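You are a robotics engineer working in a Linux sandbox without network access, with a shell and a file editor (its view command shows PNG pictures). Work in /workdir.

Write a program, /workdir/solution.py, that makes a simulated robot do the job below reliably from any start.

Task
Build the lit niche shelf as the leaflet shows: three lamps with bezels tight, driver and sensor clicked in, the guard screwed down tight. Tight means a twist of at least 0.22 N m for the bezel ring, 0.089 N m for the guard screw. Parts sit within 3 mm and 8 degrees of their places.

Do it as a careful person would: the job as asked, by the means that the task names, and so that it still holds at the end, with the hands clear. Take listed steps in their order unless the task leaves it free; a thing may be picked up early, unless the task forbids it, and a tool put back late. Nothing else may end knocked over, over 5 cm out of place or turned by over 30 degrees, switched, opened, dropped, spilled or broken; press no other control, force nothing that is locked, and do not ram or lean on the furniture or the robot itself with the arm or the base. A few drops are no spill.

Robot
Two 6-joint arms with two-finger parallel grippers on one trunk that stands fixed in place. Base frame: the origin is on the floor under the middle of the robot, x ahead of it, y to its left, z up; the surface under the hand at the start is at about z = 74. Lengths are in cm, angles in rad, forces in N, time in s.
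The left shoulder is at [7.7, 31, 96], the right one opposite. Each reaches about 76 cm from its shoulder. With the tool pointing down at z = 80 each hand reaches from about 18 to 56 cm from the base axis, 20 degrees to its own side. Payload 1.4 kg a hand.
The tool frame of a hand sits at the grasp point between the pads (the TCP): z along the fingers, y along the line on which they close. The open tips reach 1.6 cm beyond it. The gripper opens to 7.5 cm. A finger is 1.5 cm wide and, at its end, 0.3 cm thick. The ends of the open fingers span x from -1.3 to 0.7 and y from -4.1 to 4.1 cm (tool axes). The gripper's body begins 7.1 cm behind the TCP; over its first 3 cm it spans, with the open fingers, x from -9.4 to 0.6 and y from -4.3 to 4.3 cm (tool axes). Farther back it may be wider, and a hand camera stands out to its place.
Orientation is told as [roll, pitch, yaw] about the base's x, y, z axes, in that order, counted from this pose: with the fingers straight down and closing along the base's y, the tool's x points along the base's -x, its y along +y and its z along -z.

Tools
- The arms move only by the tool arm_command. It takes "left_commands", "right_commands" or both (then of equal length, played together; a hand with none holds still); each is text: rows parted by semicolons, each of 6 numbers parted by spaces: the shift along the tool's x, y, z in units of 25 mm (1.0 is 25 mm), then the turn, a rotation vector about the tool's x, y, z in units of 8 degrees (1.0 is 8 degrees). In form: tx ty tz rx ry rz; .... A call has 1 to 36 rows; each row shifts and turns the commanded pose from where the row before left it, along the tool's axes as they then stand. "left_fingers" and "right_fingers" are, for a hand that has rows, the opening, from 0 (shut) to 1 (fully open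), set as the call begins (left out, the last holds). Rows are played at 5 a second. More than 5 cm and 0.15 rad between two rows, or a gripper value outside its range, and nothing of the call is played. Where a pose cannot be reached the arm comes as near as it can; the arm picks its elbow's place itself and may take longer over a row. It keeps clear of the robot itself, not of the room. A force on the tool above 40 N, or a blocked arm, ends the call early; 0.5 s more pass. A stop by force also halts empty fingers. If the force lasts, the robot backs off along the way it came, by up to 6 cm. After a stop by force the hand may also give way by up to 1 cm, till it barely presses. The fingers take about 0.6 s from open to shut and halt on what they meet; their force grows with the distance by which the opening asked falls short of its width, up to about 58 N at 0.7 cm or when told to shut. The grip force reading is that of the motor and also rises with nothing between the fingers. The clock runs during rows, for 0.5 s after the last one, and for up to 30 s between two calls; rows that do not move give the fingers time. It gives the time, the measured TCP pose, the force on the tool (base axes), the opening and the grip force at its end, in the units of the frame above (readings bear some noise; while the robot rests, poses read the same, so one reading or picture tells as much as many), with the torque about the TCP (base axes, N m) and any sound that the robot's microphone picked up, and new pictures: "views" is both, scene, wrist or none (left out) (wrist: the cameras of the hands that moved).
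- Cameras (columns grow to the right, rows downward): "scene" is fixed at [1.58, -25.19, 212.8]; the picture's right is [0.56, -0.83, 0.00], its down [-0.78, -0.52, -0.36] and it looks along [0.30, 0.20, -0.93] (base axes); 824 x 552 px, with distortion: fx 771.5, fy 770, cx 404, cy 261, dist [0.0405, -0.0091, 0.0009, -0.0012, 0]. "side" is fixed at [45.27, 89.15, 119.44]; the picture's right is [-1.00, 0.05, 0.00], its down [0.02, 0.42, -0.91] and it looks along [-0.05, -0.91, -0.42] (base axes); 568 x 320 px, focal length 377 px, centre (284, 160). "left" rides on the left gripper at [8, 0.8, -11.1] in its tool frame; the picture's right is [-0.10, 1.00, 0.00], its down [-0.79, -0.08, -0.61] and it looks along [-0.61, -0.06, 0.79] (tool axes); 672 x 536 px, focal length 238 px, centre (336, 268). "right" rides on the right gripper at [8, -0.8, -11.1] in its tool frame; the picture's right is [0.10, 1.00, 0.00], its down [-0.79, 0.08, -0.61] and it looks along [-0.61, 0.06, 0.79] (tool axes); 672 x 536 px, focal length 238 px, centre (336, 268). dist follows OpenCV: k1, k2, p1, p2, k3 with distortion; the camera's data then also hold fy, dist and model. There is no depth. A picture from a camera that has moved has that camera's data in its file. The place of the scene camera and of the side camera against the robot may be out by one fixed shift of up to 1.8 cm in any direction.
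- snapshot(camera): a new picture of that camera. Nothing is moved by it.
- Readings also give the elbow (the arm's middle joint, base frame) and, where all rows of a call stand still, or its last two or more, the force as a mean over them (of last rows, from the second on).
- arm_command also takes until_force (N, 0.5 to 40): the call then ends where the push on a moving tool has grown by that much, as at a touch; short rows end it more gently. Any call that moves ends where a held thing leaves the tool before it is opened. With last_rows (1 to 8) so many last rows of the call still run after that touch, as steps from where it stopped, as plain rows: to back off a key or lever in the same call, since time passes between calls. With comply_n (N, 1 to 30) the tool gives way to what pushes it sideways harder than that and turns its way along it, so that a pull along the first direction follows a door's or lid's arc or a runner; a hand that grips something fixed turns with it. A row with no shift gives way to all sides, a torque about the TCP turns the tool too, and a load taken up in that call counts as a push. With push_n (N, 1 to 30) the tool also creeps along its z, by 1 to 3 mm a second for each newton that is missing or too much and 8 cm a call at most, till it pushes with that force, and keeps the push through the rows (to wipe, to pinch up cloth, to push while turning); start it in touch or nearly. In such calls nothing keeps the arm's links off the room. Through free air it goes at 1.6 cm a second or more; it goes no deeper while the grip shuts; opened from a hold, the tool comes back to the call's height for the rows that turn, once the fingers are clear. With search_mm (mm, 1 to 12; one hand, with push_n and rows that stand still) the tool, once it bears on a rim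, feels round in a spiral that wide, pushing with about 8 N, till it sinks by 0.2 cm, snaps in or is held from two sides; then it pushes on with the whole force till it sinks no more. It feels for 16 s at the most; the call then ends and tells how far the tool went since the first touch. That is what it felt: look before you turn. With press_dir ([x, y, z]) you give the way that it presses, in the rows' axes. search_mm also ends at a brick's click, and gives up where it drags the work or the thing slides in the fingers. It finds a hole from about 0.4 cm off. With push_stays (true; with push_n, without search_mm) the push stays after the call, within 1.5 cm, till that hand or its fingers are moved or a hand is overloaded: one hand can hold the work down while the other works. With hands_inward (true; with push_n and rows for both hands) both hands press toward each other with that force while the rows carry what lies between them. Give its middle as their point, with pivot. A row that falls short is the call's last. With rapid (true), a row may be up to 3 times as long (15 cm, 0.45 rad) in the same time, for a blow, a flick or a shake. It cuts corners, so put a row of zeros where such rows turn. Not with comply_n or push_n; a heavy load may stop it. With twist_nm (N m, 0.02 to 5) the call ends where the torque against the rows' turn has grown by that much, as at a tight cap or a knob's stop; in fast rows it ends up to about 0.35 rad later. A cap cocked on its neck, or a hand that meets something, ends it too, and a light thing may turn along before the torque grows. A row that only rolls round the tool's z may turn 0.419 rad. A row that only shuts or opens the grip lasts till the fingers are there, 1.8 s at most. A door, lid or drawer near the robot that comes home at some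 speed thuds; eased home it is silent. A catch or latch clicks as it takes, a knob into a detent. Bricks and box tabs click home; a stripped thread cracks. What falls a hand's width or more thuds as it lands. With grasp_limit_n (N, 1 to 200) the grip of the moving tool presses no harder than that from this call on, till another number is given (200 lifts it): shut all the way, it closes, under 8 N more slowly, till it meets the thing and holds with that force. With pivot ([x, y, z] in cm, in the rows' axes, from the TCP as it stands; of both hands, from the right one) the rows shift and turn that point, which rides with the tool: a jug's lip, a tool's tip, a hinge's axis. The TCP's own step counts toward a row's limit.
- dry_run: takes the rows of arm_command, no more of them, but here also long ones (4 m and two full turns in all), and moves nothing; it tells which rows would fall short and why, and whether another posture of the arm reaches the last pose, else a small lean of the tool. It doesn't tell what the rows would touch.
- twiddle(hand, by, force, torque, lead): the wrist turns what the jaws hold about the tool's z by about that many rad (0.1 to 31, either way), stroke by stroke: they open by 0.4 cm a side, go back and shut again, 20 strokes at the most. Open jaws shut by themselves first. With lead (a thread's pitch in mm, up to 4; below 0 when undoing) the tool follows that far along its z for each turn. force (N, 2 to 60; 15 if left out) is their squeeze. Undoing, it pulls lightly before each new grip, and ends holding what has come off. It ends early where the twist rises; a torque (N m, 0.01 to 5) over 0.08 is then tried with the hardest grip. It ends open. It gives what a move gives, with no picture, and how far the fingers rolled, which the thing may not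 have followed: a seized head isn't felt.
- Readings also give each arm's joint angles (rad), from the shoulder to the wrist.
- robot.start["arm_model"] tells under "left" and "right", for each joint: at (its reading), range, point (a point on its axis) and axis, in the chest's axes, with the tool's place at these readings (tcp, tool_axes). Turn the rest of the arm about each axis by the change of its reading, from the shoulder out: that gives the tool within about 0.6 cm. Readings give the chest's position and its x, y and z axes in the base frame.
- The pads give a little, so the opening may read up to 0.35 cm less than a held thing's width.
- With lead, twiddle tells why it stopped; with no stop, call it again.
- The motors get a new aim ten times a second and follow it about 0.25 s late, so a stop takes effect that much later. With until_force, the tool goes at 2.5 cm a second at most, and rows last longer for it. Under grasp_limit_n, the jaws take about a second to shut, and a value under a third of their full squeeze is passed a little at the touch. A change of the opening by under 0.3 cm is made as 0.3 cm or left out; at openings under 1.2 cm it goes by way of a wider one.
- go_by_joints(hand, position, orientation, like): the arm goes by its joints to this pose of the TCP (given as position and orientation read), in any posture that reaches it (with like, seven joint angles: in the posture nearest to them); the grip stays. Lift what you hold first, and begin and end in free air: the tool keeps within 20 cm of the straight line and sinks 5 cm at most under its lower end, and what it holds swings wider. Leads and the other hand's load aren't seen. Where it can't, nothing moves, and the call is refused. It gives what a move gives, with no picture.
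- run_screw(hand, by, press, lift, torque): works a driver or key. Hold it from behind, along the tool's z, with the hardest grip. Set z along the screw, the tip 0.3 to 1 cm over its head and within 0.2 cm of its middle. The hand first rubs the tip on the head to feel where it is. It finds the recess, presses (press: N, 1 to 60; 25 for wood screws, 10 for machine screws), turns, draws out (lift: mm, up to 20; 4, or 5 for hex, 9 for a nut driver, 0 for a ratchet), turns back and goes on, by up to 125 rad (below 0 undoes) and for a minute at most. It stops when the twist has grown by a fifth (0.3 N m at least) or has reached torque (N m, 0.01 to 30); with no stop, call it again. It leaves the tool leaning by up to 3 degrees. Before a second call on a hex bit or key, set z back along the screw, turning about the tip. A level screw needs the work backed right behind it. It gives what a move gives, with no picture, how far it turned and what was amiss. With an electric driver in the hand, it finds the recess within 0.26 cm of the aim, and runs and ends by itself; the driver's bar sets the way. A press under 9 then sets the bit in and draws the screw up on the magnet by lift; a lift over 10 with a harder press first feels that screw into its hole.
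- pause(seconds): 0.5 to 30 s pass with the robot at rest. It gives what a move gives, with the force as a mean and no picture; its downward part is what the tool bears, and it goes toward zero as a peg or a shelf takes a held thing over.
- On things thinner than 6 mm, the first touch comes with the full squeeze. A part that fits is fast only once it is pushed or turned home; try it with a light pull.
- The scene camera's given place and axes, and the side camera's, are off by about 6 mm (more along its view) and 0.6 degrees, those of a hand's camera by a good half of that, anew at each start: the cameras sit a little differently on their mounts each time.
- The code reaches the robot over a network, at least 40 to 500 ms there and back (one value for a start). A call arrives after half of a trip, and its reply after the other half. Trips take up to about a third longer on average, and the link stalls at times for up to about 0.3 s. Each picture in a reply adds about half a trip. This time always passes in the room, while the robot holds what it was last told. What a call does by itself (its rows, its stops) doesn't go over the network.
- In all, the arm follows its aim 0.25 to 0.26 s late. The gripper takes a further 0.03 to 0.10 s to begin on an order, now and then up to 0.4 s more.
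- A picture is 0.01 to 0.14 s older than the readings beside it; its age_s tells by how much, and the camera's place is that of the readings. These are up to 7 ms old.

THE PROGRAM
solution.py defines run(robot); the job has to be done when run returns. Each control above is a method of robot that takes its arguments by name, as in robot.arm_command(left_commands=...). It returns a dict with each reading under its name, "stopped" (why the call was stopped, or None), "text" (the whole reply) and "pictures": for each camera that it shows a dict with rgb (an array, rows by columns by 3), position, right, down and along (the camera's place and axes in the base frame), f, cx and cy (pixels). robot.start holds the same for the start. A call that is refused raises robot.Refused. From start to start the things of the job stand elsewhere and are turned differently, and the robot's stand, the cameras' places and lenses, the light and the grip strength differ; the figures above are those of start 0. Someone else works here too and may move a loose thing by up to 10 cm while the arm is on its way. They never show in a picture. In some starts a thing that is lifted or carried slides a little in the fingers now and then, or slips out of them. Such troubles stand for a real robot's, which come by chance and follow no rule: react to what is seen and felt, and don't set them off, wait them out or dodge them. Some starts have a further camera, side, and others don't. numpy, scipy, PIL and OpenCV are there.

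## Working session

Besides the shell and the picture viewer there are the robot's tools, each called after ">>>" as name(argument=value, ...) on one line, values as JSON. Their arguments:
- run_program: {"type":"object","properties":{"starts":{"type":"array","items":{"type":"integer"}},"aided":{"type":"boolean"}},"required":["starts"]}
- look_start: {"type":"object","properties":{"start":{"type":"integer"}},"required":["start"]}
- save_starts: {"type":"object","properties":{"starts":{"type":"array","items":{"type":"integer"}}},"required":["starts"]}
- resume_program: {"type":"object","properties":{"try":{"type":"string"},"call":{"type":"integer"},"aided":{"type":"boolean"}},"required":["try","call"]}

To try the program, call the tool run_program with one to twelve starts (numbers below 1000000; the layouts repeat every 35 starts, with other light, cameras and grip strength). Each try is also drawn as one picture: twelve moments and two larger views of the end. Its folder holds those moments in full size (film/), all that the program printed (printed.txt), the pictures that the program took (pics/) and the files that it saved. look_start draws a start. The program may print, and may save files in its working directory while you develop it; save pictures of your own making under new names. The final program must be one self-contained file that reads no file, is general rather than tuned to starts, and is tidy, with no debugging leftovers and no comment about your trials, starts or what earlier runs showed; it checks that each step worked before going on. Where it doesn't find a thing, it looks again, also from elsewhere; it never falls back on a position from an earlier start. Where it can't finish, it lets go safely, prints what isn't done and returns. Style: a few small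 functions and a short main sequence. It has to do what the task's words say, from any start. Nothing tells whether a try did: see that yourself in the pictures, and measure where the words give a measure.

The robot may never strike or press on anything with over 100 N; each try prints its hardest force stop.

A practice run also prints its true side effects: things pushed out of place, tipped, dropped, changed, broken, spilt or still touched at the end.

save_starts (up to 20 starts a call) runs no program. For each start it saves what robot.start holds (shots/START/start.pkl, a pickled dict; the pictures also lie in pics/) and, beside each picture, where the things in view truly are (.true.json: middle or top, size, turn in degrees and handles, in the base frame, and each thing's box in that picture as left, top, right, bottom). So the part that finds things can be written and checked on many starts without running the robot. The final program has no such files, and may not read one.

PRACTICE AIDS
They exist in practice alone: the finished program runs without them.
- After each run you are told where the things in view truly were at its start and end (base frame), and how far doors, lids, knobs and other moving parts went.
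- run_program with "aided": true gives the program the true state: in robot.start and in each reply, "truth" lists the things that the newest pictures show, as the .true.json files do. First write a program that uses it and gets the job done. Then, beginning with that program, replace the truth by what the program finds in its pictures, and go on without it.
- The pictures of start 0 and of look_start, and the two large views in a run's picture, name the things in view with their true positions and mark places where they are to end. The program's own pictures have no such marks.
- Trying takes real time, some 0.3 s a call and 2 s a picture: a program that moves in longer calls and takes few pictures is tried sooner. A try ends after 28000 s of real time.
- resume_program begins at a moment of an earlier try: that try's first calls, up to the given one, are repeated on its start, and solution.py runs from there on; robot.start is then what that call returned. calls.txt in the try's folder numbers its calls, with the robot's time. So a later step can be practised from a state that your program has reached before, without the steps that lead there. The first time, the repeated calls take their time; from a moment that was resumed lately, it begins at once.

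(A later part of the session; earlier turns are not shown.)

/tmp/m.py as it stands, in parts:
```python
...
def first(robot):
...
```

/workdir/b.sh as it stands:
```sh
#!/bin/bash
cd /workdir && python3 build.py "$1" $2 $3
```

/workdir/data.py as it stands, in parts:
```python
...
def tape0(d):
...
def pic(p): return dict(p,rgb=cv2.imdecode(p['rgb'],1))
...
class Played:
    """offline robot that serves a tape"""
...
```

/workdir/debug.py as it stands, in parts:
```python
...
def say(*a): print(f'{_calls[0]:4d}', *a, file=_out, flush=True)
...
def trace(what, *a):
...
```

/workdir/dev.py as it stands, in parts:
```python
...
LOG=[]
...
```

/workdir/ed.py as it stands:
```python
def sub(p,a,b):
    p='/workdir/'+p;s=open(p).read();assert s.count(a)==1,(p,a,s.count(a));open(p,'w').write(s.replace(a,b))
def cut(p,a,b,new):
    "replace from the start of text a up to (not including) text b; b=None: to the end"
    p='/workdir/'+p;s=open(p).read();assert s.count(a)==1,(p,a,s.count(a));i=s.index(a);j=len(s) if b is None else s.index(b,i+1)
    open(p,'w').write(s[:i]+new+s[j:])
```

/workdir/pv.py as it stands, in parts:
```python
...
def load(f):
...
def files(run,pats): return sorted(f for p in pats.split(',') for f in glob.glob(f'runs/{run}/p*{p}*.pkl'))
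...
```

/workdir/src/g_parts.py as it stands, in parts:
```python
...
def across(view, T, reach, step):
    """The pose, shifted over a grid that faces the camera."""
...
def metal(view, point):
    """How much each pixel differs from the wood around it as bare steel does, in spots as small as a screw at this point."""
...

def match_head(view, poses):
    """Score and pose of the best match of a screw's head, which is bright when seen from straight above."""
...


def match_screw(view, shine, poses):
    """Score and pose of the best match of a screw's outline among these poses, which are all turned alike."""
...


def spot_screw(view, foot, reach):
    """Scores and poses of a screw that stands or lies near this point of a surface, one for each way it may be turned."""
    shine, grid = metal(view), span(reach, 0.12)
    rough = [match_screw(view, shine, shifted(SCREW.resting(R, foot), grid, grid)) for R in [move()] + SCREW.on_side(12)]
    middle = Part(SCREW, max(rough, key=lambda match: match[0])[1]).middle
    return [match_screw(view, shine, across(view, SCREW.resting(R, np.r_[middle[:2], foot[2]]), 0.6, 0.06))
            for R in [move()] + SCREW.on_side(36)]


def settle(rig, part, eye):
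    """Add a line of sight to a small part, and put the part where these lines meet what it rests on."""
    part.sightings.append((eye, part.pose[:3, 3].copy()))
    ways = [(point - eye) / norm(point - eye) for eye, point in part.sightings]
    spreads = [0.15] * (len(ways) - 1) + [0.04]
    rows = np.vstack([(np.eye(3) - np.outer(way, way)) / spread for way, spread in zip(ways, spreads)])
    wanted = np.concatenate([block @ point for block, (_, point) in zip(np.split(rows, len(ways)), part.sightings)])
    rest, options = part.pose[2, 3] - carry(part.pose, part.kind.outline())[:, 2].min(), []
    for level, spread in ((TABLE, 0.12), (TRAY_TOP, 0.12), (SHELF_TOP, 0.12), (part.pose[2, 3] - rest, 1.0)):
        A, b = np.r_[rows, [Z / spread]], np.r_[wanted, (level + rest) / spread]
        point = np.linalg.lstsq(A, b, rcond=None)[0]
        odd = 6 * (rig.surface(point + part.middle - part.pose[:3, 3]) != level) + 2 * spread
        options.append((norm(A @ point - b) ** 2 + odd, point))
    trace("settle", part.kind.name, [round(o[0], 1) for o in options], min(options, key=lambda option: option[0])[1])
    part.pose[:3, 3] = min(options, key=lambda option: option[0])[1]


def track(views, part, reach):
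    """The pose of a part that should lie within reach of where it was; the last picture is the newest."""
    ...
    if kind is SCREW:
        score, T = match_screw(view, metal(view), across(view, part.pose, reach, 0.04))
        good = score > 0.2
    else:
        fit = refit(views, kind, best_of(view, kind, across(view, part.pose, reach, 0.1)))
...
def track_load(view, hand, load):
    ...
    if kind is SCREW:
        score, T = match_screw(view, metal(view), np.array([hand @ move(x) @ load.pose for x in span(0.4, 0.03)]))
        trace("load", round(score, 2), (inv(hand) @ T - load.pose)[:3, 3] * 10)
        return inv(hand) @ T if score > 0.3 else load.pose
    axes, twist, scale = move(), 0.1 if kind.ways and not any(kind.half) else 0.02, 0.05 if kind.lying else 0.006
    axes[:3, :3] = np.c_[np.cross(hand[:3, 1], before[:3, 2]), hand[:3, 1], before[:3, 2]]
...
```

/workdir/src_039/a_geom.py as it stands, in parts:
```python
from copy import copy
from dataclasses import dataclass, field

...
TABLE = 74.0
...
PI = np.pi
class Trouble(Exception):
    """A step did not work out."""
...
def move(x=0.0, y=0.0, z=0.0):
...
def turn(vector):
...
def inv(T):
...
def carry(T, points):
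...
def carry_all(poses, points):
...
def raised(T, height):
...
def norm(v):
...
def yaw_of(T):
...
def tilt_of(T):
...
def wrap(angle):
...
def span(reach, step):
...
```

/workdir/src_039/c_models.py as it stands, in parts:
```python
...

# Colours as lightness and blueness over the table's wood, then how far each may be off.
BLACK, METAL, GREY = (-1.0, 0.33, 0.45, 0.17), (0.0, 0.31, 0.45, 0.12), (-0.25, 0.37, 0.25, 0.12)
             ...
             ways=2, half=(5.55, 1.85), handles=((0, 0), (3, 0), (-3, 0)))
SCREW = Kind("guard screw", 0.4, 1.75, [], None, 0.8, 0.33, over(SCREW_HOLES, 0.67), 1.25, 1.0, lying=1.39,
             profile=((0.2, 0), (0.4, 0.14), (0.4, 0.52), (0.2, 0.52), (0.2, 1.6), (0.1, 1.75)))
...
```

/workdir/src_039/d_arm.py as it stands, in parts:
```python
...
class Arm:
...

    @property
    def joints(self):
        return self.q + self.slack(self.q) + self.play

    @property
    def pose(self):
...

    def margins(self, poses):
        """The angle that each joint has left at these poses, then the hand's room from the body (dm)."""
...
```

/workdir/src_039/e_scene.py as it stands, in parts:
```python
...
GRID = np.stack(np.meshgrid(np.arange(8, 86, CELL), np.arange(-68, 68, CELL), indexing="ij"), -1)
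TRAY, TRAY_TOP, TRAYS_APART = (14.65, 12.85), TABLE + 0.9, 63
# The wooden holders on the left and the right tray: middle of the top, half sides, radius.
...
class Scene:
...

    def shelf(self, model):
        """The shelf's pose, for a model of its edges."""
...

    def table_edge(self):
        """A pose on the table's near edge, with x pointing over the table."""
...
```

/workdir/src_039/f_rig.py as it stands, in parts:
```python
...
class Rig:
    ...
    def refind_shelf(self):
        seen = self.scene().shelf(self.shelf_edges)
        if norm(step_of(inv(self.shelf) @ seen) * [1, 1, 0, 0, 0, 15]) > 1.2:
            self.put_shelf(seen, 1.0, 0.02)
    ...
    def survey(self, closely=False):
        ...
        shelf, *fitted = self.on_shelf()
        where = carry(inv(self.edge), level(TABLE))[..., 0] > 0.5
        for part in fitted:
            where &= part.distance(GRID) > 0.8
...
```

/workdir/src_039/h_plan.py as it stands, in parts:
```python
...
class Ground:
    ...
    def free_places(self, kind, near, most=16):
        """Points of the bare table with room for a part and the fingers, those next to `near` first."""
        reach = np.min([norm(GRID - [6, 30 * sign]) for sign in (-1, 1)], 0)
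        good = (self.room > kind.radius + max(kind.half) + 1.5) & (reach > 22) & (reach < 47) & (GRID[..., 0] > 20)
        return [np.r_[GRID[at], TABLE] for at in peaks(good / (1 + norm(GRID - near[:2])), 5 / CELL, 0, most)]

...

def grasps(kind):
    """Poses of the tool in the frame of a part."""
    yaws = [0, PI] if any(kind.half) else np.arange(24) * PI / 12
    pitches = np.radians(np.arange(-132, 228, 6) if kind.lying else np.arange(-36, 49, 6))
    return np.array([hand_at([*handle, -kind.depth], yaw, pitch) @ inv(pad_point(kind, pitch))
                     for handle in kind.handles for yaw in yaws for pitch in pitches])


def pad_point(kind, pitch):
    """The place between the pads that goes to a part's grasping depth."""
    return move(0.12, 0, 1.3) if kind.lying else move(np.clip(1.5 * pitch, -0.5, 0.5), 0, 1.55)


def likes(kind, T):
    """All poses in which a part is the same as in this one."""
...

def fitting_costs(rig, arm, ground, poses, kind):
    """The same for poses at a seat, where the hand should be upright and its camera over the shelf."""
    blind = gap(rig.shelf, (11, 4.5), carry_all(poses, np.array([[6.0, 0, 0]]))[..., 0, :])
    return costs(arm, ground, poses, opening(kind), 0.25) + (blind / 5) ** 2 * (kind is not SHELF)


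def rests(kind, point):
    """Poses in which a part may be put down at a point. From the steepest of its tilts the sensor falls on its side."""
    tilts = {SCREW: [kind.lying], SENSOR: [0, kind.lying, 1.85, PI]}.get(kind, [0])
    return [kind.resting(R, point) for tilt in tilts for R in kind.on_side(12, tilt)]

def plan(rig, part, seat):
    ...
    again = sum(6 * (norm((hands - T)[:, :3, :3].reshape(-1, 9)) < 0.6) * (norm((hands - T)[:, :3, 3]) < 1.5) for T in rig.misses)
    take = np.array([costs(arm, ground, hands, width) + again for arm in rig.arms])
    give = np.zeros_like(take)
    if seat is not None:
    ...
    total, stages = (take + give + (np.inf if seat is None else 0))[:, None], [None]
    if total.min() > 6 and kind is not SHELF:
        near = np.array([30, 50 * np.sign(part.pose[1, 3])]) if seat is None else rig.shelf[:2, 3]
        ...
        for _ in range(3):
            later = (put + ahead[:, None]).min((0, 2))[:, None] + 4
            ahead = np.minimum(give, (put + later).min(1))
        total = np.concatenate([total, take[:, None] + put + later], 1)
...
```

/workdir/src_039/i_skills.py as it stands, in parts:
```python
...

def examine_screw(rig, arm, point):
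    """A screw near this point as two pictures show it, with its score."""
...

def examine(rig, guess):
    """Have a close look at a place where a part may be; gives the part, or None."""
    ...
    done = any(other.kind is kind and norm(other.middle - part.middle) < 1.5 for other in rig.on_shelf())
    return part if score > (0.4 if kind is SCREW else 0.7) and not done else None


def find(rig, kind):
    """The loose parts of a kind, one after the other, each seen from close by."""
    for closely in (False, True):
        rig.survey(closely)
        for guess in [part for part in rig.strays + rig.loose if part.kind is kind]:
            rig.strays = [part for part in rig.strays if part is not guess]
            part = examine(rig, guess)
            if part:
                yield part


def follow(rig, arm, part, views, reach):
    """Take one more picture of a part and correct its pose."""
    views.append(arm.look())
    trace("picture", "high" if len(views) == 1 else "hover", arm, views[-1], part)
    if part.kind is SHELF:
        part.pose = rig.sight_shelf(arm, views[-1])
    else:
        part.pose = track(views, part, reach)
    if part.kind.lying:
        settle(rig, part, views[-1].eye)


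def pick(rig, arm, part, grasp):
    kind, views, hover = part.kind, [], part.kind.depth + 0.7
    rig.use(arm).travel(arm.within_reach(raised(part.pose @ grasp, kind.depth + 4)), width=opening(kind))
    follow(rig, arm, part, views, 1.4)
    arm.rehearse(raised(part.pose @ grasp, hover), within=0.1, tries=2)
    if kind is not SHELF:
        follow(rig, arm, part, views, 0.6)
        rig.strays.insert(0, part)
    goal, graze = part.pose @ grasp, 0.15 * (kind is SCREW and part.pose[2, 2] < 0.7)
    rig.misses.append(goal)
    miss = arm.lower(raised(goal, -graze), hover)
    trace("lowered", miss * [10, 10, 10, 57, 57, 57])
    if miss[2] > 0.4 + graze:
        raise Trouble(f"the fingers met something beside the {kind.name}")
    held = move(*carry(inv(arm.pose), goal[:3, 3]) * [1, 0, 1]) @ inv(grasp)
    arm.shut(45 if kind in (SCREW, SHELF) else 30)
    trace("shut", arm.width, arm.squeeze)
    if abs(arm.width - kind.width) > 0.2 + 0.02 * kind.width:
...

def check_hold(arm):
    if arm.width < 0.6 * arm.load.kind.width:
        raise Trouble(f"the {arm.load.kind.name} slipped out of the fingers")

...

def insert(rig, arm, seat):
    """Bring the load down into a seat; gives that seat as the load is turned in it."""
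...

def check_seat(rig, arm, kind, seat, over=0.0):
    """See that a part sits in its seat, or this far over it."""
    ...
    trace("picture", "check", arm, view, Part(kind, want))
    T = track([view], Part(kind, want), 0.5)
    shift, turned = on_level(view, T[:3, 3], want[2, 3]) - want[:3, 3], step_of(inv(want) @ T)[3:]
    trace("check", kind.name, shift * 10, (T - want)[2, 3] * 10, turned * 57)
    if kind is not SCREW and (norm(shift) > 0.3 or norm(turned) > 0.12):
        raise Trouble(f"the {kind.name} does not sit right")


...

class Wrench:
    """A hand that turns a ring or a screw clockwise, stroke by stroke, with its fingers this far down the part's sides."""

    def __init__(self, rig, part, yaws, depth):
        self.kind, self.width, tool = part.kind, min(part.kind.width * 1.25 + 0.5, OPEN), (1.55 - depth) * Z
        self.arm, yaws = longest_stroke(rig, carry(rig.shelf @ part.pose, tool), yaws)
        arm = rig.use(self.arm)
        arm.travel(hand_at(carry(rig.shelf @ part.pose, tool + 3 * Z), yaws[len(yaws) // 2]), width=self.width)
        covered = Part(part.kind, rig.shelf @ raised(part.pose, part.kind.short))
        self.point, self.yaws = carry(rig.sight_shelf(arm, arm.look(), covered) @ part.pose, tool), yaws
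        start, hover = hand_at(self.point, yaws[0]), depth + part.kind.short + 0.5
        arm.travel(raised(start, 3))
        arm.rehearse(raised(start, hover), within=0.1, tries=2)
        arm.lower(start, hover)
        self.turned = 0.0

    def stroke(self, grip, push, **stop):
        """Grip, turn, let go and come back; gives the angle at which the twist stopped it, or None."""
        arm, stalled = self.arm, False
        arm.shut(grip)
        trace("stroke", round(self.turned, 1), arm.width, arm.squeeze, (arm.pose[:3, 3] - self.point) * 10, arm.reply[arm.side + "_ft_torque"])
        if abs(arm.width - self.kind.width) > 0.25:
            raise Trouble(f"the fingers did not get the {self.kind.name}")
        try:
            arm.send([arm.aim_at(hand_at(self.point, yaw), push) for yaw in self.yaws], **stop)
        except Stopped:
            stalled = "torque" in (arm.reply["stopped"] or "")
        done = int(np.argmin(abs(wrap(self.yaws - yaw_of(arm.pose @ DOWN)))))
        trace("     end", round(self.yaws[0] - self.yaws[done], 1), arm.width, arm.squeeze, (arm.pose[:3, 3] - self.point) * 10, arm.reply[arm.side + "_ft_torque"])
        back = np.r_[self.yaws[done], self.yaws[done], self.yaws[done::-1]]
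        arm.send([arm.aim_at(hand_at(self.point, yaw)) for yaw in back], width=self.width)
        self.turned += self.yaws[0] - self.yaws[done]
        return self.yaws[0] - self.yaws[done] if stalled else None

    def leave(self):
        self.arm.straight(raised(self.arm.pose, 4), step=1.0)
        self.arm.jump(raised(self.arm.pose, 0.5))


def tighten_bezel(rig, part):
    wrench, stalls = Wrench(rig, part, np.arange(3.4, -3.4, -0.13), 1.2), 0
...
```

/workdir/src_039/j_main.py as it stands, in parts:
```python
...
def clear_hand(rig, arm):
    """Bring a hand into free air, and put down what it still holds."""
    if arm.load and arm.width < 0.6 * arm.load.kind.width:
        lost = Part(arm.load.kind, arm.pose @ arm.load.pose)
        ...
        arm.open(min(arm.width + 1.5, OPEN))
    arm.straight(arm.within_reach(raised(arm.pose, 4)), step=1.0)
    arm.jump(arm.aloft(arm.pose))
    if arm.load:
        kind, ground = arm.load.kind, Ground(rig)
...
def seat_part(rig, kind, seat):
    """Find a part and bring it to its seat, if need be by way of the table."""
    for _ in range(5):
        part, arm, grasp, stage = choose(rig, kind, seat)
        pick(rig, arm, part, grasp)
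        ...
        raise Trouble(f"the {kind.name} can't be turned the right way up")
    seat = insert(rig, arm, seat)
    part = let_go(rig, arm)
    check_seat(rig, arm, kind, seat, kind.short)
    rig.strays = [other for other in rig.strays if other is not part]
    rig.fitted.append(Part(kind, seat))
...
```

View /workdir/v/a.png

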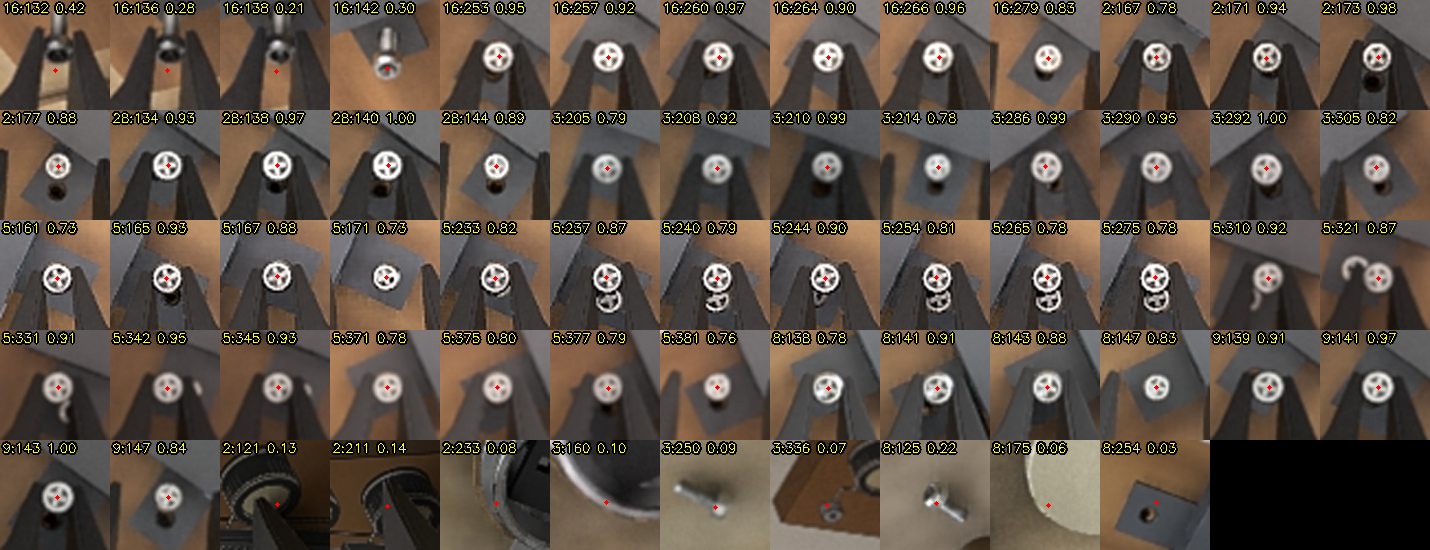

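```bash
cd /workdir && python3 - <<'E'
from ed import sub,cut
g='src/g_parts.py'
cut(g,'def match_head','def match_screw','''def match_head(view, T, reach):
    """Score and pose of the best match of a screw's head, which is bright when seen from straight above."""
    poses, view = across(view, T, reach, 0.05), copy(view)
    pixels = view.project(carry_all(poses, np.vstack([arc(-0.1 * Z, r, Z, 16)[:, :3] for r in (0.32, 0.52)])))
    ring, around = np.split(np.log(sample(view.image, pixels)[..., 1:].mean(-1) + 15), 2, -1)
    scores = np.sort(np.clip(ring - around, -1, 1), -1)[:, :12].mean(-1)
    view.free = np.ones_like(view.free)
    return scores.max(), Fit([view], SCREW.edges, poses[np.argmax(scores)], [0.1, 0.1] + [1e-4] * 4, (2, 2), scale=0.05).pose


''')
cut(g,'def spot_screw','def settle','''def spot_screw(view, foot, reach):
    """Scores and poses of a screw that stands or lies near this point of a surface, one for each way it may be turned."""
    shine, grid = metal(view, foot), span(reach, 0.12)
    rough = [match_screw(view, shine, shifted(SCREW.resting(R, foot), grid, grid)) for R in [move()] + SCREW.on_side(12)]
    middle = Part(SCREW, max(rough, key=lambda match: match[0])[1]).middle
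    matches = [match_screw(view, shine, across(view, SCREW.resting(R, np.r_[middle[:2], foot[2]]), 0.6, 0.06))
               for R in [move()] + SCREW.on_side(36)]
    head = match_head(view, SCREW.resting(move(), foot), reach)
    return [head if head[0] > 0.55 else matches[0]] + matches[1:]


''')
sub(g,'''    spreads = [0.15] * (len(ways) - 1) + [0.04]
    rows = np.vstack([(np.eye(3) - np.outer(way, way)) / spread for way, spread in zip(ways, spreads)])
''','''    rows = np.vstack([(np.eye(3) - np.outer(way, way)) / 0.04 for way in ways])
''')
sub(g,'''((TABLE, 0.12), (TRAY_TOP, 0.12), (SHELF_TOP, 0.12), (part.pose[2, 3] - rest, 1.0))''','''((TABLE, 0.15), (TRAY_TOP, 0.15), (SHELF_TOP, 0.15), (part.pose[2, 3] - rest, 1.0))''')
sub(g,'''odd = 6 * (rig.surface(point + part.middle - part.pose[:3, 3]) != level) + 2 * spread''','''odd = 4 * (rig.surface(point + part.middle - part.pose[:3, 3]) != level) + 4 * spread''')
sub(g,"[round(o[0], 1) for o in options]","np.array([o[0] for o in options])")
sub(g,'''        score, T = match_screw(view, metal(view), across(view, part.pose, reach, 0.04))
        good = score > 0.2
''','''        score, T = match_head(view, part.pose, reach)
        if score < 0.55 or part.pose[2, 2] < 0.9:
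            score, T = match_screw(view, metal(view, part.middle), across(view, part.pose, reach, 0.04))
        good = score > 0.25
''')
cut(g,'''        score, T = match_screw(view, metal(view), np.array([hand @ move(x)''','''    axes, twist, scale = move()''','''        score, T = match_head(view, before, 0.6)
        trace("load", round(score, 2), (inv(hand) @ T - load.pose)[:3, 3] * 10)
        if score < 0.55:
            raise Trouble("the guard screw has moved in the fingers")
        return inv(hand) @ T
''')
sub('src/c_models.py','''SCREW = Kind("guard screw", 0.4, 1.75, [], None, 0.8,''','''SCREW = Kind("guard screw", 0.4, 1.75, [], head_edges, 0.8,''')
sub('src/c_models.py','''# Colours as lightness''','''def head_edges(eye):
    return arc([0, 0, -0.14], 0.39, -LIGHTER, 24)


# Colours as lightness''')
E
cat > t58.py <<'E'
from pv import *
for f in files('039_start*','sight_screw'):
    d=load(f);v=d['view'];T=d['pose']
    s,T=match_head(v,T,1.0);P=inv(d['hand'])@T;ray=carry(inv(d['hand']),v.eye);p=ray+(P[:3,3]-ray)*(1.0-ray[2])/(P[2,3]-ray[2])
    if s>.5: print(d['name'].split('_')[0],(p[:2]*10).round(1),end='; ')
E
python3 t58.py
```

```text
16:253 [ 3.7 -0.1]; 16:257 [ 3.7 -0.1]; 16:260 [ 3.7 -0.1]; 16:264 [ 3.8 -0.1]; 16:266 [ 3.7 -0.1]; 2:167 [3.7 0. ]; 2:171 [ 3.6 -0. ]; 2:173 [ 3.7 -0. ]; 28:134 [5.  0.3]; 28:138 [4.9 0.3]; 28:140 [4.9 0.3]; 3:205 [4.3 0.1]; 3:208 [4.3 0.1]; 3:210 [4.3 0.1]; 3:286 [ 4.3 -0. ]; 3:290 [ 4.3 -0. ]; 3:292 [ 4.3 -0. ]; 5:161 [5.6 0.2]; 5:165 [5.5 0.2]; 5:167 [5.5 0.2]; 5:233 [4.3 0.1]; 5:237 [4.3 0.1]; 5:240 [4.3 0.1]; 5:244 [4.3 0.1]; 5:247 [4.2 0.1]; 5:251 [4.3 0.1]; 5:254 [4.3 0.1]; 5:258 [4.3 0.1]; 5:261 [4.3 0.1]; 5:265 [4.3 0.1]; 5:268 [4.3 0. ]; 5:272 [4.3 0.1]; 5:275 [4.3 0.1]; 5:303 [4.5 0.1]; 5:307 [4.5 0.1];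 5:310 [4.5 0.1]; 5:314 [4.6 0.1]; 5:317 [4.5 0.1]; 5:321 [4.5 0.1]; 5:324 [4.6 0.1]; 5:328 [4.7 0.2]; 5:331 [4.5 0. ]; 5:335 [4.5 0. ]; 5:338 [4.5 0. ]; 5:342 [4.5 0. ]; 5:345 [4.5 0. ]; 5:371 [ 4.5 -0. ]; 5:375 [ 4.5 -0. ]; 5:377 [4.4 0. ]; 8:138 [4.6 0. ]; 8:141 [4.5 0. ]; 8:143 [2.7 0.1]; 9:139 [4.6 0.2]; 9:141 [4.6 0.2]; 9:143 [4.6 0.2]; 
```

```bash
cd /workdir && python3 - <<'E'
from ed import sub,cut
h='src/h_plan.py';i='src/i_skills.py';j='src/j_main.py';f='src/f_rig.py';e='src/e_scene.py'
# ---- planner
cut(h,'def grasps(kind):','def pad_point','''def grasps(kind):
    """Poses of the tool in the frame of a part."""
    yaws = [0, PI] if any(kind.half) else np.arange(24) * PI / 12
    pitches = np.radians(np.arange(-132, 228, 6) if kind.lying else np.arange(-36, 49, 6))
    holds = [hand_at([*handle, -kind.depth], yaw, pitch) @ inv(pad_point(kind, pitch))
             for handle in kind.handles for yaw in yaws for pitch in pitches]
    if kind is SCREW:  # taken askew, it turns between the fingers; that will do to bring it to a better place
        side = inv(kind.resting(turn(kind.lying * Y), 0 * Z))
        holds += [side @ hand_at([0.15, 0, 0.3], yaw, pitch) @ inv(pad_point(kind, pitch))
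                  for yaw in yaws if abs(np.sin(yaw)) > 0.4 for pitch in np.radians([-15, 0, 15, 30, 42, 48])]
    return np.array(holds)


''')
cut(h,'def fitting_costs','def rests','''def fitting_costs(rig, arm, ground, poses, kind):
    """The same for poses at a seat, where the camera should be over the shelf, and straight over a screw."""
    if kind is SCREW:
        aslant = np.arccos(poses[..., 2, :3] @ [0.54, 0, -0.84])
        return costs(arm, ground, poses, 1.5) + np.where(aslant < 0.17, (aslant / 0.15) ** 2, np.inf)
    blind = gap(rig.shelf, (11, 4.5), carry_all(poses, np.array([[6.0, 0, 0]]))[..., 0, :])
    return costs(arm, ground, poses, opening(kind), 0.25) + (blind / 5) ** 2 * (kind is not SHELF)


''')
sub(h,'''    take = np.array([costs(arm, ground, hands, width) + again for arm in rig.arms])
''','''    askew = 3 * (abs(holds[:, 2, 1]) > 0.1)
    take = np.array([costs(arm, ground, hands, width) + again + askew for arm in rig.arms])
''')
sub(h,'''            later = (put + ahead[:, None]).min((0, 2))[:, None] + 4
''','''            later = (put + (ahead + askew)[:, None]).min((0, 2))[:, None] + 4
''')
sub(h,'''    if total.min() > 6 and kind is not SHELF:''','''    if total.min() > 6 + 3 * (kind is SCREW) and kind is not SHELF:''')
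# ---- examine / pick
cut(i,'def examine_screw','def examine(rig','''def side_by_side(arm, T, width):
    """Pictures from left and right of a pose of the tool. As the hand doesn't turn, they tell heights well."""
    for side in (-1, 1):
        arm.travel(arm.within_reach(move(*3.5 * side * T[:3, 1] * [1, 1, 0]) @ T, 0.2), width=width)
        yield arm.look()


def examine_screw(rig, arm, point):
    """A screw near this point as two pictures show it, with its score."""
    sights = []
    for view in side_by_side(arm, arm.viewpoint(point), OPEN):
        sights.append((view.eye, spot_screw(view, np.r_[point[:2], rig.surface(point)], 1.4 if sights else 2.4)))
        score, T = max(sights[-1][1], key=lambda match: match[0])
        trace("picture", "examine", arm, view, Part(SCREW, T))
        point = Part(SCREW, T).middle
        if score < 0.3:
            return score, Part(SCREW, T)
    scores = np.mean([[score for score, _ in matches] for _, matches in sights], 0)
    part = Part(SCREW, None)
    for eye, matches in sights:
        part.pose = matches[np.argmax(scores)][1]
        settle(rig, part, eye)
    return scores.max(), part


''')
sub(i,"score > (0.4 if kind is SCREW else 0.7)","score > (0.35 if kind is SCREW else 0.7)")
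cut(i,'def find(rig','def check_hold','''def find(rig, kind):
    """The loose parts of a kind, one after the other, each seen from close by. Those that were missed before come last."""
    for closely in (False, True):
        rig.survey(closely)
        guesses = [part for part in rig.strays + rig.loose if part.kind is kind]
        for guess in sorted(guesses, key=lambda part: sum(part.distance(T[:3, 3]) < 2 for T in rig.misses) // 2):
            rig.strays = [part for part in rig.strays if part is not guess]
            part = examine(rig, guess)
            if part:
                yield part


def follow(rig, arm, part, views, reach):
    """Correct the pose of a part by the newest of these pictures."""
    trace("picture", "high" if len(views) == 1 else "hover", arm, views[-1], part)
    part.pose = rig.sight_shelf(arm, views[-1]) if part.kind is SHELF else track(views, part, reach)
    if part.kind.lying:
        settle(rig, part, views[-1].eye)


def approach(rig, arm, part, grasp):
    """Bring the open fingers just over a part, looking at it on the way."""
    kind, views, part.sightings = part.kind, [], []
    high = raised(part.pose @ grasp, kind.depth + 4 + 7 * kind.lying * max(-(part.pose @ grasp)[2, 0], 0) / 1.4)
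    if kind.lying:
        for view in side_by_side(arm, high, opening(kind)):
            views.append(view)
            follow(rig, arm, part, views, 1.4)
        arm.travel(raised(part.pose @ grasp, 3))
    else:
        arm.travel(arm.within_reach(high), width=opening(kind))
        views.append(arm.look())
        follow(rig, arm, part, views, 1.4)
    arm.rehearse(raised(part.pose @ grasp, kind.depth + 0.7), within=0.1, tries=2)
    if kind is not SHELF and not kind.lying:
        follow(rig, arm, part, views + [arm.look()], 0.6)


def pick(rig, arm, part, grasp):
    kind = part.kind
    rig.misses.append(part.pose @ grasp)
    rig.strays = [part] * (kind is not SHELF) + rig.strays
    approach(rig, rig.use(arm), part, grasp)
    goal, grazing = part.pose @ grasp, kind is SCREW and part.pose[2, 2] < 0.9
    miss = arm.lower(raised(goal, -0.45 * grazing), kind.depth + 0.7 + 0.45 * grazing)
    trace("lowered", miss * [10, 10, 10, 57, 57, 57])
    if miss[2] > 0.2 and not grazing:
        arm.send([arm.aim_at(raised(goal, -min(miss[2], 0.5)))], rest=1)
    if (arm.pose - goal)[2, 3] > 0.5:
        raise Trouble(f"the fingers met something beside the {kind.name}")
    held = move(*carry(inv(arm.pose), (goal + (arm.pose - goal)[2, 3] * grazing * move(z=1) * [0, 0, 0, 1])[:3, 3]) * [1, 0, 1]) @ inv(grasp)
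    arm.shut(45 if kind in (SCREW, SHELF) else 30)
    trace("shut", arm.width, arm.squeeze)
    if abs(arm.width - kind.width) > 0.2 + 0.02 * kind.width and not (abs(grasp[2, 1]) > 0.1 and arm.width > 0.25):
        raise Trouble(f"the fingers did not get the {kind.name}")
    arm.load, arm.weight = Part(kind, held), kind.weight
    rig.strays = [other for other in rig.strays if other is not part]
    rig.misses.pop()


''')
sub(i,'''    held = move(*carry(inv(arm.pose), (goal + (arm.pose - goal)[2, 3] * grazing * move(z=1) * [0, 0, 0, 1])[:3, 3]) * [1, 0, 1]) @ inv(grasp)
''','''    goal = raised(goal, (arm.pose - goal)[2, 3] * grazing)
    held = move(*carry(inv(arm.pose), goal[:3, 3]) * [1, 0, 1]) @ inv(grasp)
''')
sub(i,'''    if arm.width < 0.6 * arm.load.kind.width:
        raise''','''    if not arm.holds:
        raise''')
sub(j,"    if arm.load and arm.width < 0.6 * arm.load.kind.width:","    if arm.load and not arm.holds:")
sub('src/d_arm.py','''    def margins(self, poses):''','''    @property
    def holds(self):
        return self.load is not None and self.width > 0.7 * self.load.kind.width - 0.35

    def margins(self, poses):''')
# ---- insertion
cut(i,'def insert(rig','def check_seat','''def bring(rig, arm, seat):
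    """Carry the load over a seat; gives the seat, turned as is best for the hand and as high as the load stays at first."""
    kind = arm.load.kind
    seats = likes(kind, raised(seat, kind.short))
    seat = seats[np.argmin(fitting_costs(rig, arm, Ground(rig), rig.shelf @ seats @ inv(arm.load.pose), kind))]
    arm.straight(arm.within_reach(raised(arm.pose, 2)), step=1.0)
    arm.travel(raised(rig.shelf @ seat @ inv(arm.load.pose), kind.entry - kind.short + 1.5))
    return seat


NUDGES = 0.13 * np.array([[0, 0], [0, 0], [1, 0], [-1, 0], [0, 1], [0, -1]])


def insert(rig, arm, seat):
    """Bring the load down into its seat."""
    kind, goal = arm.load.kind, sight(rig, arm, seat)
    rim = kind.entry - kind.short
    for nudge in NUDGES:
        arm.rehearse(raised(goal, rim + 0.5))
        goal = sight(rig, arm, seat)
        aim = move(*goal[:3, :2] @ nudge) @ raised(goal, -0.25)
        arm.lower(aim, rim + 0.55)
        if off_seat(arm, goal)[0] > 0.2:
            wiggle(arm, aim, 0.3, 0.03 * bool(kind.ways))
        goal = sight(rig, arm, seat)
        height, lean = off_seat(arm, goal)
        if height < 0.3 and lean < 0.07:
            return
    raise Trouble(f"the {kind.name} does not go in")


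def insert_screw(rig, arm, seat):
    """Tap the screw on the guard's tab, then where the hole should be, till it sinks deeper than on the tab."""
    goal, heights = sight(rig, arm, seat), []
    ways = np.c_[np.cross(goal[:3, 1], Z), goal[:3, 1]] * [[1], [1], [0]]
    for nudge in [[0, 0.5], *NUDGES, [0.26, 0], [-0.26, 0]]:
        arm.rehearse(raised(move(*ways @ nudge) @ goal, 0.9), tries=2)
        goal = sight(rig, arm, seat)
        arm.lower(raised(move(*ways @ nudge) @ goal, -0.5), 1.4)
        heights.append(off_seat(arm, sight(rig, arm, seat))[0])
        if heights[-1] < heights[0] - 0.13:
            return
    raise Trouble("the guard screw does not go in")


''')
sub(i,'''    if kind is not SCREW and (norm(shift) > 0.3 or norm(turned) > 0.12):
        raise Trouble(f"the {kind.name} does not sit right")
''','''    if norm(shift) > (0.2 if kind is SCREW else 0.3) or norm(turned) > 0.12:
        raise Trouble(f"the {kind.name} does not sit right")
''')
sub(i,"T = track([view], Part(kind, want), 0.5)","T = track([view], Part(kind, want), 0.6)")
sub(j,'''    seat = insert(rig, arm, seat)
    part = let_go(rig, arm)
    check_seat(rig, arm, kind, seat, kind.short)
''','''    seat = bring(rig, arm, seat)
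    (insert_screw if kind is SCREW else insert)(rig, arm, seat)
    part, seat = let_go(rig, arm), raised(seat, -kind.short)
    check_seat(rig, arm, kind, seat, kind.short)
''')
sub(j,"    for _ in range(5):\n        part, arm, grasp, stage","    for _ in range(6):\n        part, arm, grasp, stage")
# ---- survey, shelf
sub(f,'''        where = carry(inv(self.edge), level(TABLE))[..., 0] > 0.5
''','''        where = (carry(inv(self.edge), level(TABLE))[..., 0] > 0.5) & (FROM_SHOULDER < 77)
''')
sub(e,'''TRAY, TRAY_TOP, TRAYS_APART''','''FROM_SHOULDER = norm(abs(GRID) - [6, 30])
TRAY, TRAY_TOP, TRAYS_APART''')
cut(h,'''        reach = np.min([norm(GRID''','''        return [np.r_[GRID[at]''','''        good = (self.room > kind.radius + max(kind.half) + 1.5) & (abs(FROM_SHOULDER - 35) < 12) & (GRID[..., 0] > 20)
''')
cut(e,'    def shelf(self, model):','    def table_edge','''    def shelf(self, model, last=None):
        """The shelf's pose, for a model of its edges: where it was seen last, or wherever its colour shows."""
        spots = [T @ turn(a * Z) @ move(z=SHELF_TOP - self.LEVEL) for _, T in self.spots(SHELF, 1) for a in (0, PI)]
        for guesses in filter(len, ([last] * (last is not None), spots)):
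            poses = [shifted(T @ turn(a * Z), span(1.5, 0.3), span(1.5, 0.3)) for T in guesses for a in span(0.08, 0.04)]
            fit = self.search(model(1000 * Z)[::2], np.concatenate(poses), 1.5, 1.0)
            trace("scene shelf", fit.share)
            if fit.share > (0.45 if guesses is spots else 0.55):
                return fit.pose
        raise Trouble("the shelf is not in sight")

''')
sub(f,"seen = self.scene().shelf(self.shelf_edges)\n        if norm","seen = self.scene().shelf(self.shelf_edges, self.shelf)\n        if norm")
sub(j,'''    arm.straight(arm.within_reach(raised(arm.pose, 4)), step=1.0)
    arm.jump(arm.aloft(arm.pose))
''','''    with suppress(Stopped):
        arm.straight(arm.within_reach(raised(arm.pose, 4)), step=1.0)
    arm.jump(arm.aloft(arm.pose))
''')
sub('src/a_geom.py','from copy import copy\n','from contextlib import suppress\nfrom copy import copy\n')
E
python3 - <<'E'
import sys; sys.path.insert(0,'/workdir')
import os; os.chdir('/workdir')
from pv import *
# why the scene did not show the shelf in 039_16
t=tape0('runs/039_start16');p=pic(t[212][2]['pictures']['scene']);cv2.imwrite('v/a.png',p['rgb'][100:500,150:700,::-1])
E
./o.sh 039_16 206 214
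```

```text
 206 TROUBLE the left arm was stopped: stopped in row 2 (left hand): the force on the tool passed its limit at 40 N (the readings are from after the stop); the commanded 
 212 scene shelf 0.13309352517985612
 212 TROUBLE in recovery the shelf is not in sight
 213 scene shelf 0.15827338129496402
 213 TROUBLE in recovery the shelf is not in sight
 214 scene shelf 0.14028776978417265
 214 TROUBLE in recovery the shelf is not in sight
```

View /workdir/v/a.png

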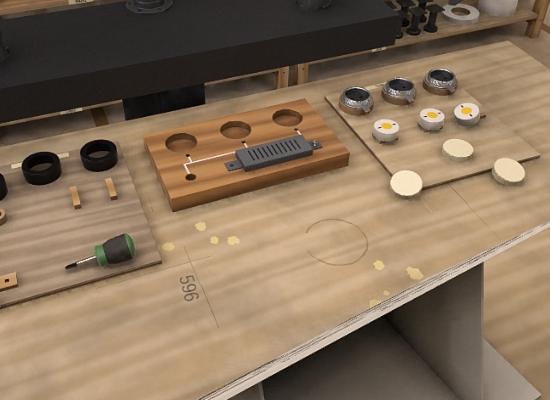

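```bash
cd /workdir && python3 - <<'E'
from ed import sub,cut
i='src/i_skills.py';e='src/e_scene.py'
sub(e,"span(1.5, 0.3), span(1.5, 0.3)) for T in guesses for a in span(0.08, 0.04)]","span(2.4, 0.3), span(2.4, 0.3)) for T in guesses for a in span(0.16, 0.04)]")
cut(i,'class Wrench:','    def leave','''class Wrench:
    """A hand that turns a ring or a screw clockwise, stroke by stroke, with its fingers this far down the part's sides."""

    def __init__(self, rig, part, yaws, depth):
        self.rig, self.part, self.kind, self.tool = rig, part, part.kind, (1.55 - depth) * Z
        self.width, self.turned, self.strokes = min(part.kind.width * 1.2 + 0.8, OPEN), 0.0, 0
        self.arm, self.yaws = longest_stroke(rig, carry(rig.shelf @ part.pose, self.tool), yaws)
        arm, hover = rig.use(self.arm), depth + part.kind.short + 0.5
        arm.travel(hand_at(carry(rig.shelf @ part.pose, self.tool + 3 * Z), self.yaws[len(self.yaws) // 2]), width=self.width)
        self.centre()
        start = hand_at(self.point, self.yaws[0])
        arm.travel(raised(start, 3))
        arm.rehearse(raised(start, hover), within=0.1, tries=2)
        arm.lower(start, hover)

    def centre(self):
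        """Look where the part is now, as the shelf may slide."""
        covered = Part(self.kind, self.rig.shelf @ raised(self.part.pose, self.kind.short))
        view = self.arm.look()
        self.point = carry(self.rig.sight_shelf(self.arm, view, covered) @ self.part.pose, self.tool)
        trace("picture", "centre", self.arm, view, covered)
        trace("centre", self.point * 10, np.degrees(yaw_of(self.rig.shelf)).round(1))

    def roll(self, yaws, push=0.0, **options):
        self.arm.send([self.arm.aim_at(hand_at(self.point, yaw), push) for yaw in yaws], **options)

    def stroke(self, grip, push, **stop):
        """Grip, turn, let go and come back; gives the angle at which the twist stopped it, or None."""
        arm, stalled = self.arm, False
        arm.shut(grip)
        trace("stroke", round(self.turned, 1), arm.width, arm.squeeze, (arm.pose[:3, 3] - self.point) * 10, arm.reply[arm.side + "_ft_torque"][2])
        if abs(arm.width - self.kind.width) > 0.25:
            raise Trouble(f"the fingers did not get the {self.kind.name}")
        try:
            self.roll(self.yaws, push, **stop)
        except Stopped:
            stalled = "torque" in (arm.reply["stopped"] or "")
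        done = int(np.argmin(abs(wrap(self.yaws - yaw_of(arm.pose @ DOWN)))))
        trace("     end", round(self.yaws[0] - self.yaws[done], 1), arm.width, arm.squeeze, (arm.pose[:3, 3] - self.point) * 10, arm.reply[arm.side + "_ft_torque"][2], "lag", round(1000 * (arm.aim - arm.q)[5] * arm.sign))
        self.turned, self.strokes = self.turned + self.yaws[0] - self.yaws[done], self.strokes + 1
        self.roll(self.yaws[[done, done]], width=self.width)
        if self.strokes % 3 == 0:
            self.centre()
        self.roll(self.yaws[done::-1])
        arm.bias[:2] -= 0.5 * np.clip(arm.pose[:2, 3] - self.point[:2], -0.3, 0.3)
        return self.yaws[0] - self.yaws[done] if stalled else None

''')
E
cat t53.py; sed -n 1,5p y3.py
```

```text
from data import *
import time
r=Played('036_start1');t=time.time()
rig=Rig(r)
a=rig.arms[0];print(a.margins(hand_at([24,10,79],2.5)),a.within_reach(hand_at([18,10,79],2.5))[:3,3])
try: rig.calibrate()
except AssertionError as e: print(e)
print(rig.shelf,time.time()-t)
rig.scene=lambda:Scene(View(r.start['pictures']['scene']));rig.survey()
for k,T in ((SENSOR,SENSOR.resting(turn(PI*X),np.array([50.3,-47.8,74]))),(SCREW,SCREW.resting(SCREW.on_side(5)[1],np.array([45,-47.8,74]))),(BEZEL,move(40,-40,77.2))):
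    t=time.time();plan(rig,Part(k,T),rig.shelf@k.seats[0]);print(LOG[-1],time.time()-t)
def stage(rig, name, step, *a, **k):
    t = max(arm.reply['time_s'] for arm in rig.arms); say('=====', name, 'at', round(t))
    try: persist(rig, step, *a, **k); say('##', name, 'OK', round(max(arm.reply['time_s'] for arm in rig.arms) - t)); return True
    except Trouble as e: say('##', name, 'FAILED', e); return False
def job(robot, kinds, most=3, tries=3):
```

```bash
cd /workdir && cat > t59.py <<'E'
from data import *
import time
r=Played('036_start1');rig=Rig(r)
try: rig.calibrate()
except AssertionError as e: print(e)
rig.scene=lambda:Scene(View(r.start['pictures']['scene']));rig.survey()
rig.loose=[];rig.clutter*=0;rig.bare=(carry(inv(rig.edge),level(TABLE))[...,0]>.5)&(GRID[...,0]<75)
rig.fitted=[Part(k,s) for k in PARTS[:-1] for s in k.seats]
print([T[:2,3] for T in rig.trays])
for x,y,yaw in ((32,0,PI/2),(33,9,PI/2),(38,-8,PI/2),(39.5,9,PI/2),(32,5,-PI/2),(35,-9,-PI/2)):
    rig.put_shelf(move(x,y,0)@turn(yaw*Z),1,1);g=Ground(rig)
    for seat in SCREW.seats:
        holds=grasps(SCREW);ends=likes(SCREW,raised(rig.shelf@seat,1))[:,None]@holds
        give=np.array([fitting_costs(rig,arm,g,ends,SCREW) for arm in rig.arms]);a,l,h=np.unravel_index(give.argmin(),give.shape)
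        fac=wrap(yaw_of(rig.shelf)+PI*(seat[0,3]<POCKET[0]));arm,yaws=longest_stroke(rig,carry(rig.shelf@seat,Z),fac-span(1.43,.13))
        lying=SCREW.on_side(1)[0]@holds;okl=(PI-tilt_of(lying)<.8)
        print((x,y,round(yaw,1)),carry(rig.shelf@seat,0*Z)[:2],give.min((1,2)).round(1),'from lying',give[:,:,okl].min((1,2)).round(1),'| stroke',arm.side,round(yaws[0]-yaws[-1],1), '| bezel',[round(float(np.ptp(longest_stroke(rig,carry(rig.shelf@s,.35*Z),np.arange(3.4,-3.4,-.13))[1])),1) for s in BEZEL.seats])
rig.put_shelf(move(33,5,0)@turn(PI/2*Z),1,1)
for k in range(6):
    t=time.time();plan(rig,Part(SCREW,SCREW.resting(SCREW.on_side(6)[k],np.array([60,-10,74]))),rig.shelf@SCREW.seats[k%2]);print(LOG[-1][5:],round(time.time()-t,1))
E
python3 t59.py
```

```text
[array([35.869, 35.612]), array([ 36.119, -25.888])]
(32, 0, 1.6) [ 27.2 -10.5] [1.8 1.3] from lying [3.3 1.9] | stroke left 2.3 | bezel [3.4, 3.4, 3.4]
(32, 0, 1.6) [27.2  4.1] [1.3 1.6] from lying [1.9 2.5] | stroke right 2.0 | bezel [3.4, 3.4, 3.4]
(33, 9, 1.6) [28.2 -1.5] [1.7 1.3] from lying [3.1 1.9] | stroke left 2.7 | bezel [3.4, 3.4, 3.4]
(33, 9, 1.6) [28.2 13.1] [1.3 1.8] from lying [1.9 3.2] | stroke right 2.3 | bezel [3.4, 3.4, 3.4]
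(38, -8, 1.6) [ 33.2 -18.5] [2.9 1.3] from lying [3.6 1.9] | stroke right 1.4 | bezel [3.4, 3.4, 3.4]
(38, -8, 1.6) [33.2 -3.9] [1.4 1.5] from lying [1.9 2.2] | stroke right 2.6 | bezel [3.4, 3.4, 3.4]
(39.5, 9, 1.6) [34.7 -1.5] [1.5 1.4] from lying [2.  1.9] | stroke left 2.6 | bezel [3.4, 3.4, 3.4]
(39.5, 9, 1.6) [34.7 13.1] [1.3 1.8] from lying [1.9 2.5] | stroke left 1.3 | bezel [3.4, 3.4, 3.4]
(32, 5, -1.6) [36.8 15.5] [1.3 1.8] from lying [1.9 2.3] | stroke left 1.4 | bezel [3.4, 3.4, 3.4]
(32, 5, -1.6) [36.8  0.9] [1.4 1.4] from lying [2.  1.9] | stroke left 2.6 | bezel [3.4, 3.4, 3.4]
(35, -9, -1.6) [39.8  1.5] [1.4 1.4] from lying [1.9 1.9] | stroke right 2.6 | bezel [3.4, 3.4, 3.4]
(35, -9, -1.6) [ 39.8 -13.1] [1.8 1.4] from lying [2.2 1.9] | stroke right 1.3 | bezel [3.4, 3.4, 3.4]
('right', 'direct', np.float64(inf), 'best', np.float64(10.8), 'take', np.float64(1.0), 'hand tilt', np.float64(28.0), (array([45.   , -8.389, 74.487]), np.float64(80.0))) 1.9
('right', 'direct', np.float64(inf), 'best', np.float64(10.4), 'take', np.float64(1.2), 'hand tilt', np.float64(28.0), (array([45.25 , -3.389, 74.487]), np.float64(80.0))) 1.8
('left', 'direct', np.float64(5.1), 'best', np.float64(5.1), 'take', np.float64(3.3), 'hand tilt', np.float64(50.0), None) 0.8
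('right', 'direct', np.float64(5.3), 'best', np.float64(5.3), 'take', np.float64(2.3), 'hand tilt', np.float64(44.0), None) 0.8
('right', 'direct', np.float64(4.2), 'best', np.float64(4.2), 'take', np.float64(2.3), 'hand tilt', np.float64(44.0), None) 0.8
('right', 'direct', np.float64(inf), 'best', np.float64(11.6), 'take', np.float64(1.6), 'hand tilt', np.float64(15.0), (array([45.25 , -5.111, 74.487]), np.float64(80.0))) 1.5
```

```bash
cd /workdir && cp y1.py y2.py && cat >> y2.py <<'E'
def experiment(rig, part, wrench):
    if part.kind is SCREW:
        for grip, tw in ((200, None), (200, None), (200, None), (200, .09), (200, .15)):
            say('test', grip, tw, wrench.stroke(grip, 2, **({'twist_nm': tw} if tw else {})))
def run(robot): job(robot, [DRIVER, GUARD, SCREW], 2, 3)
E
./b.sh y2.py
```

```text
(no output)
```

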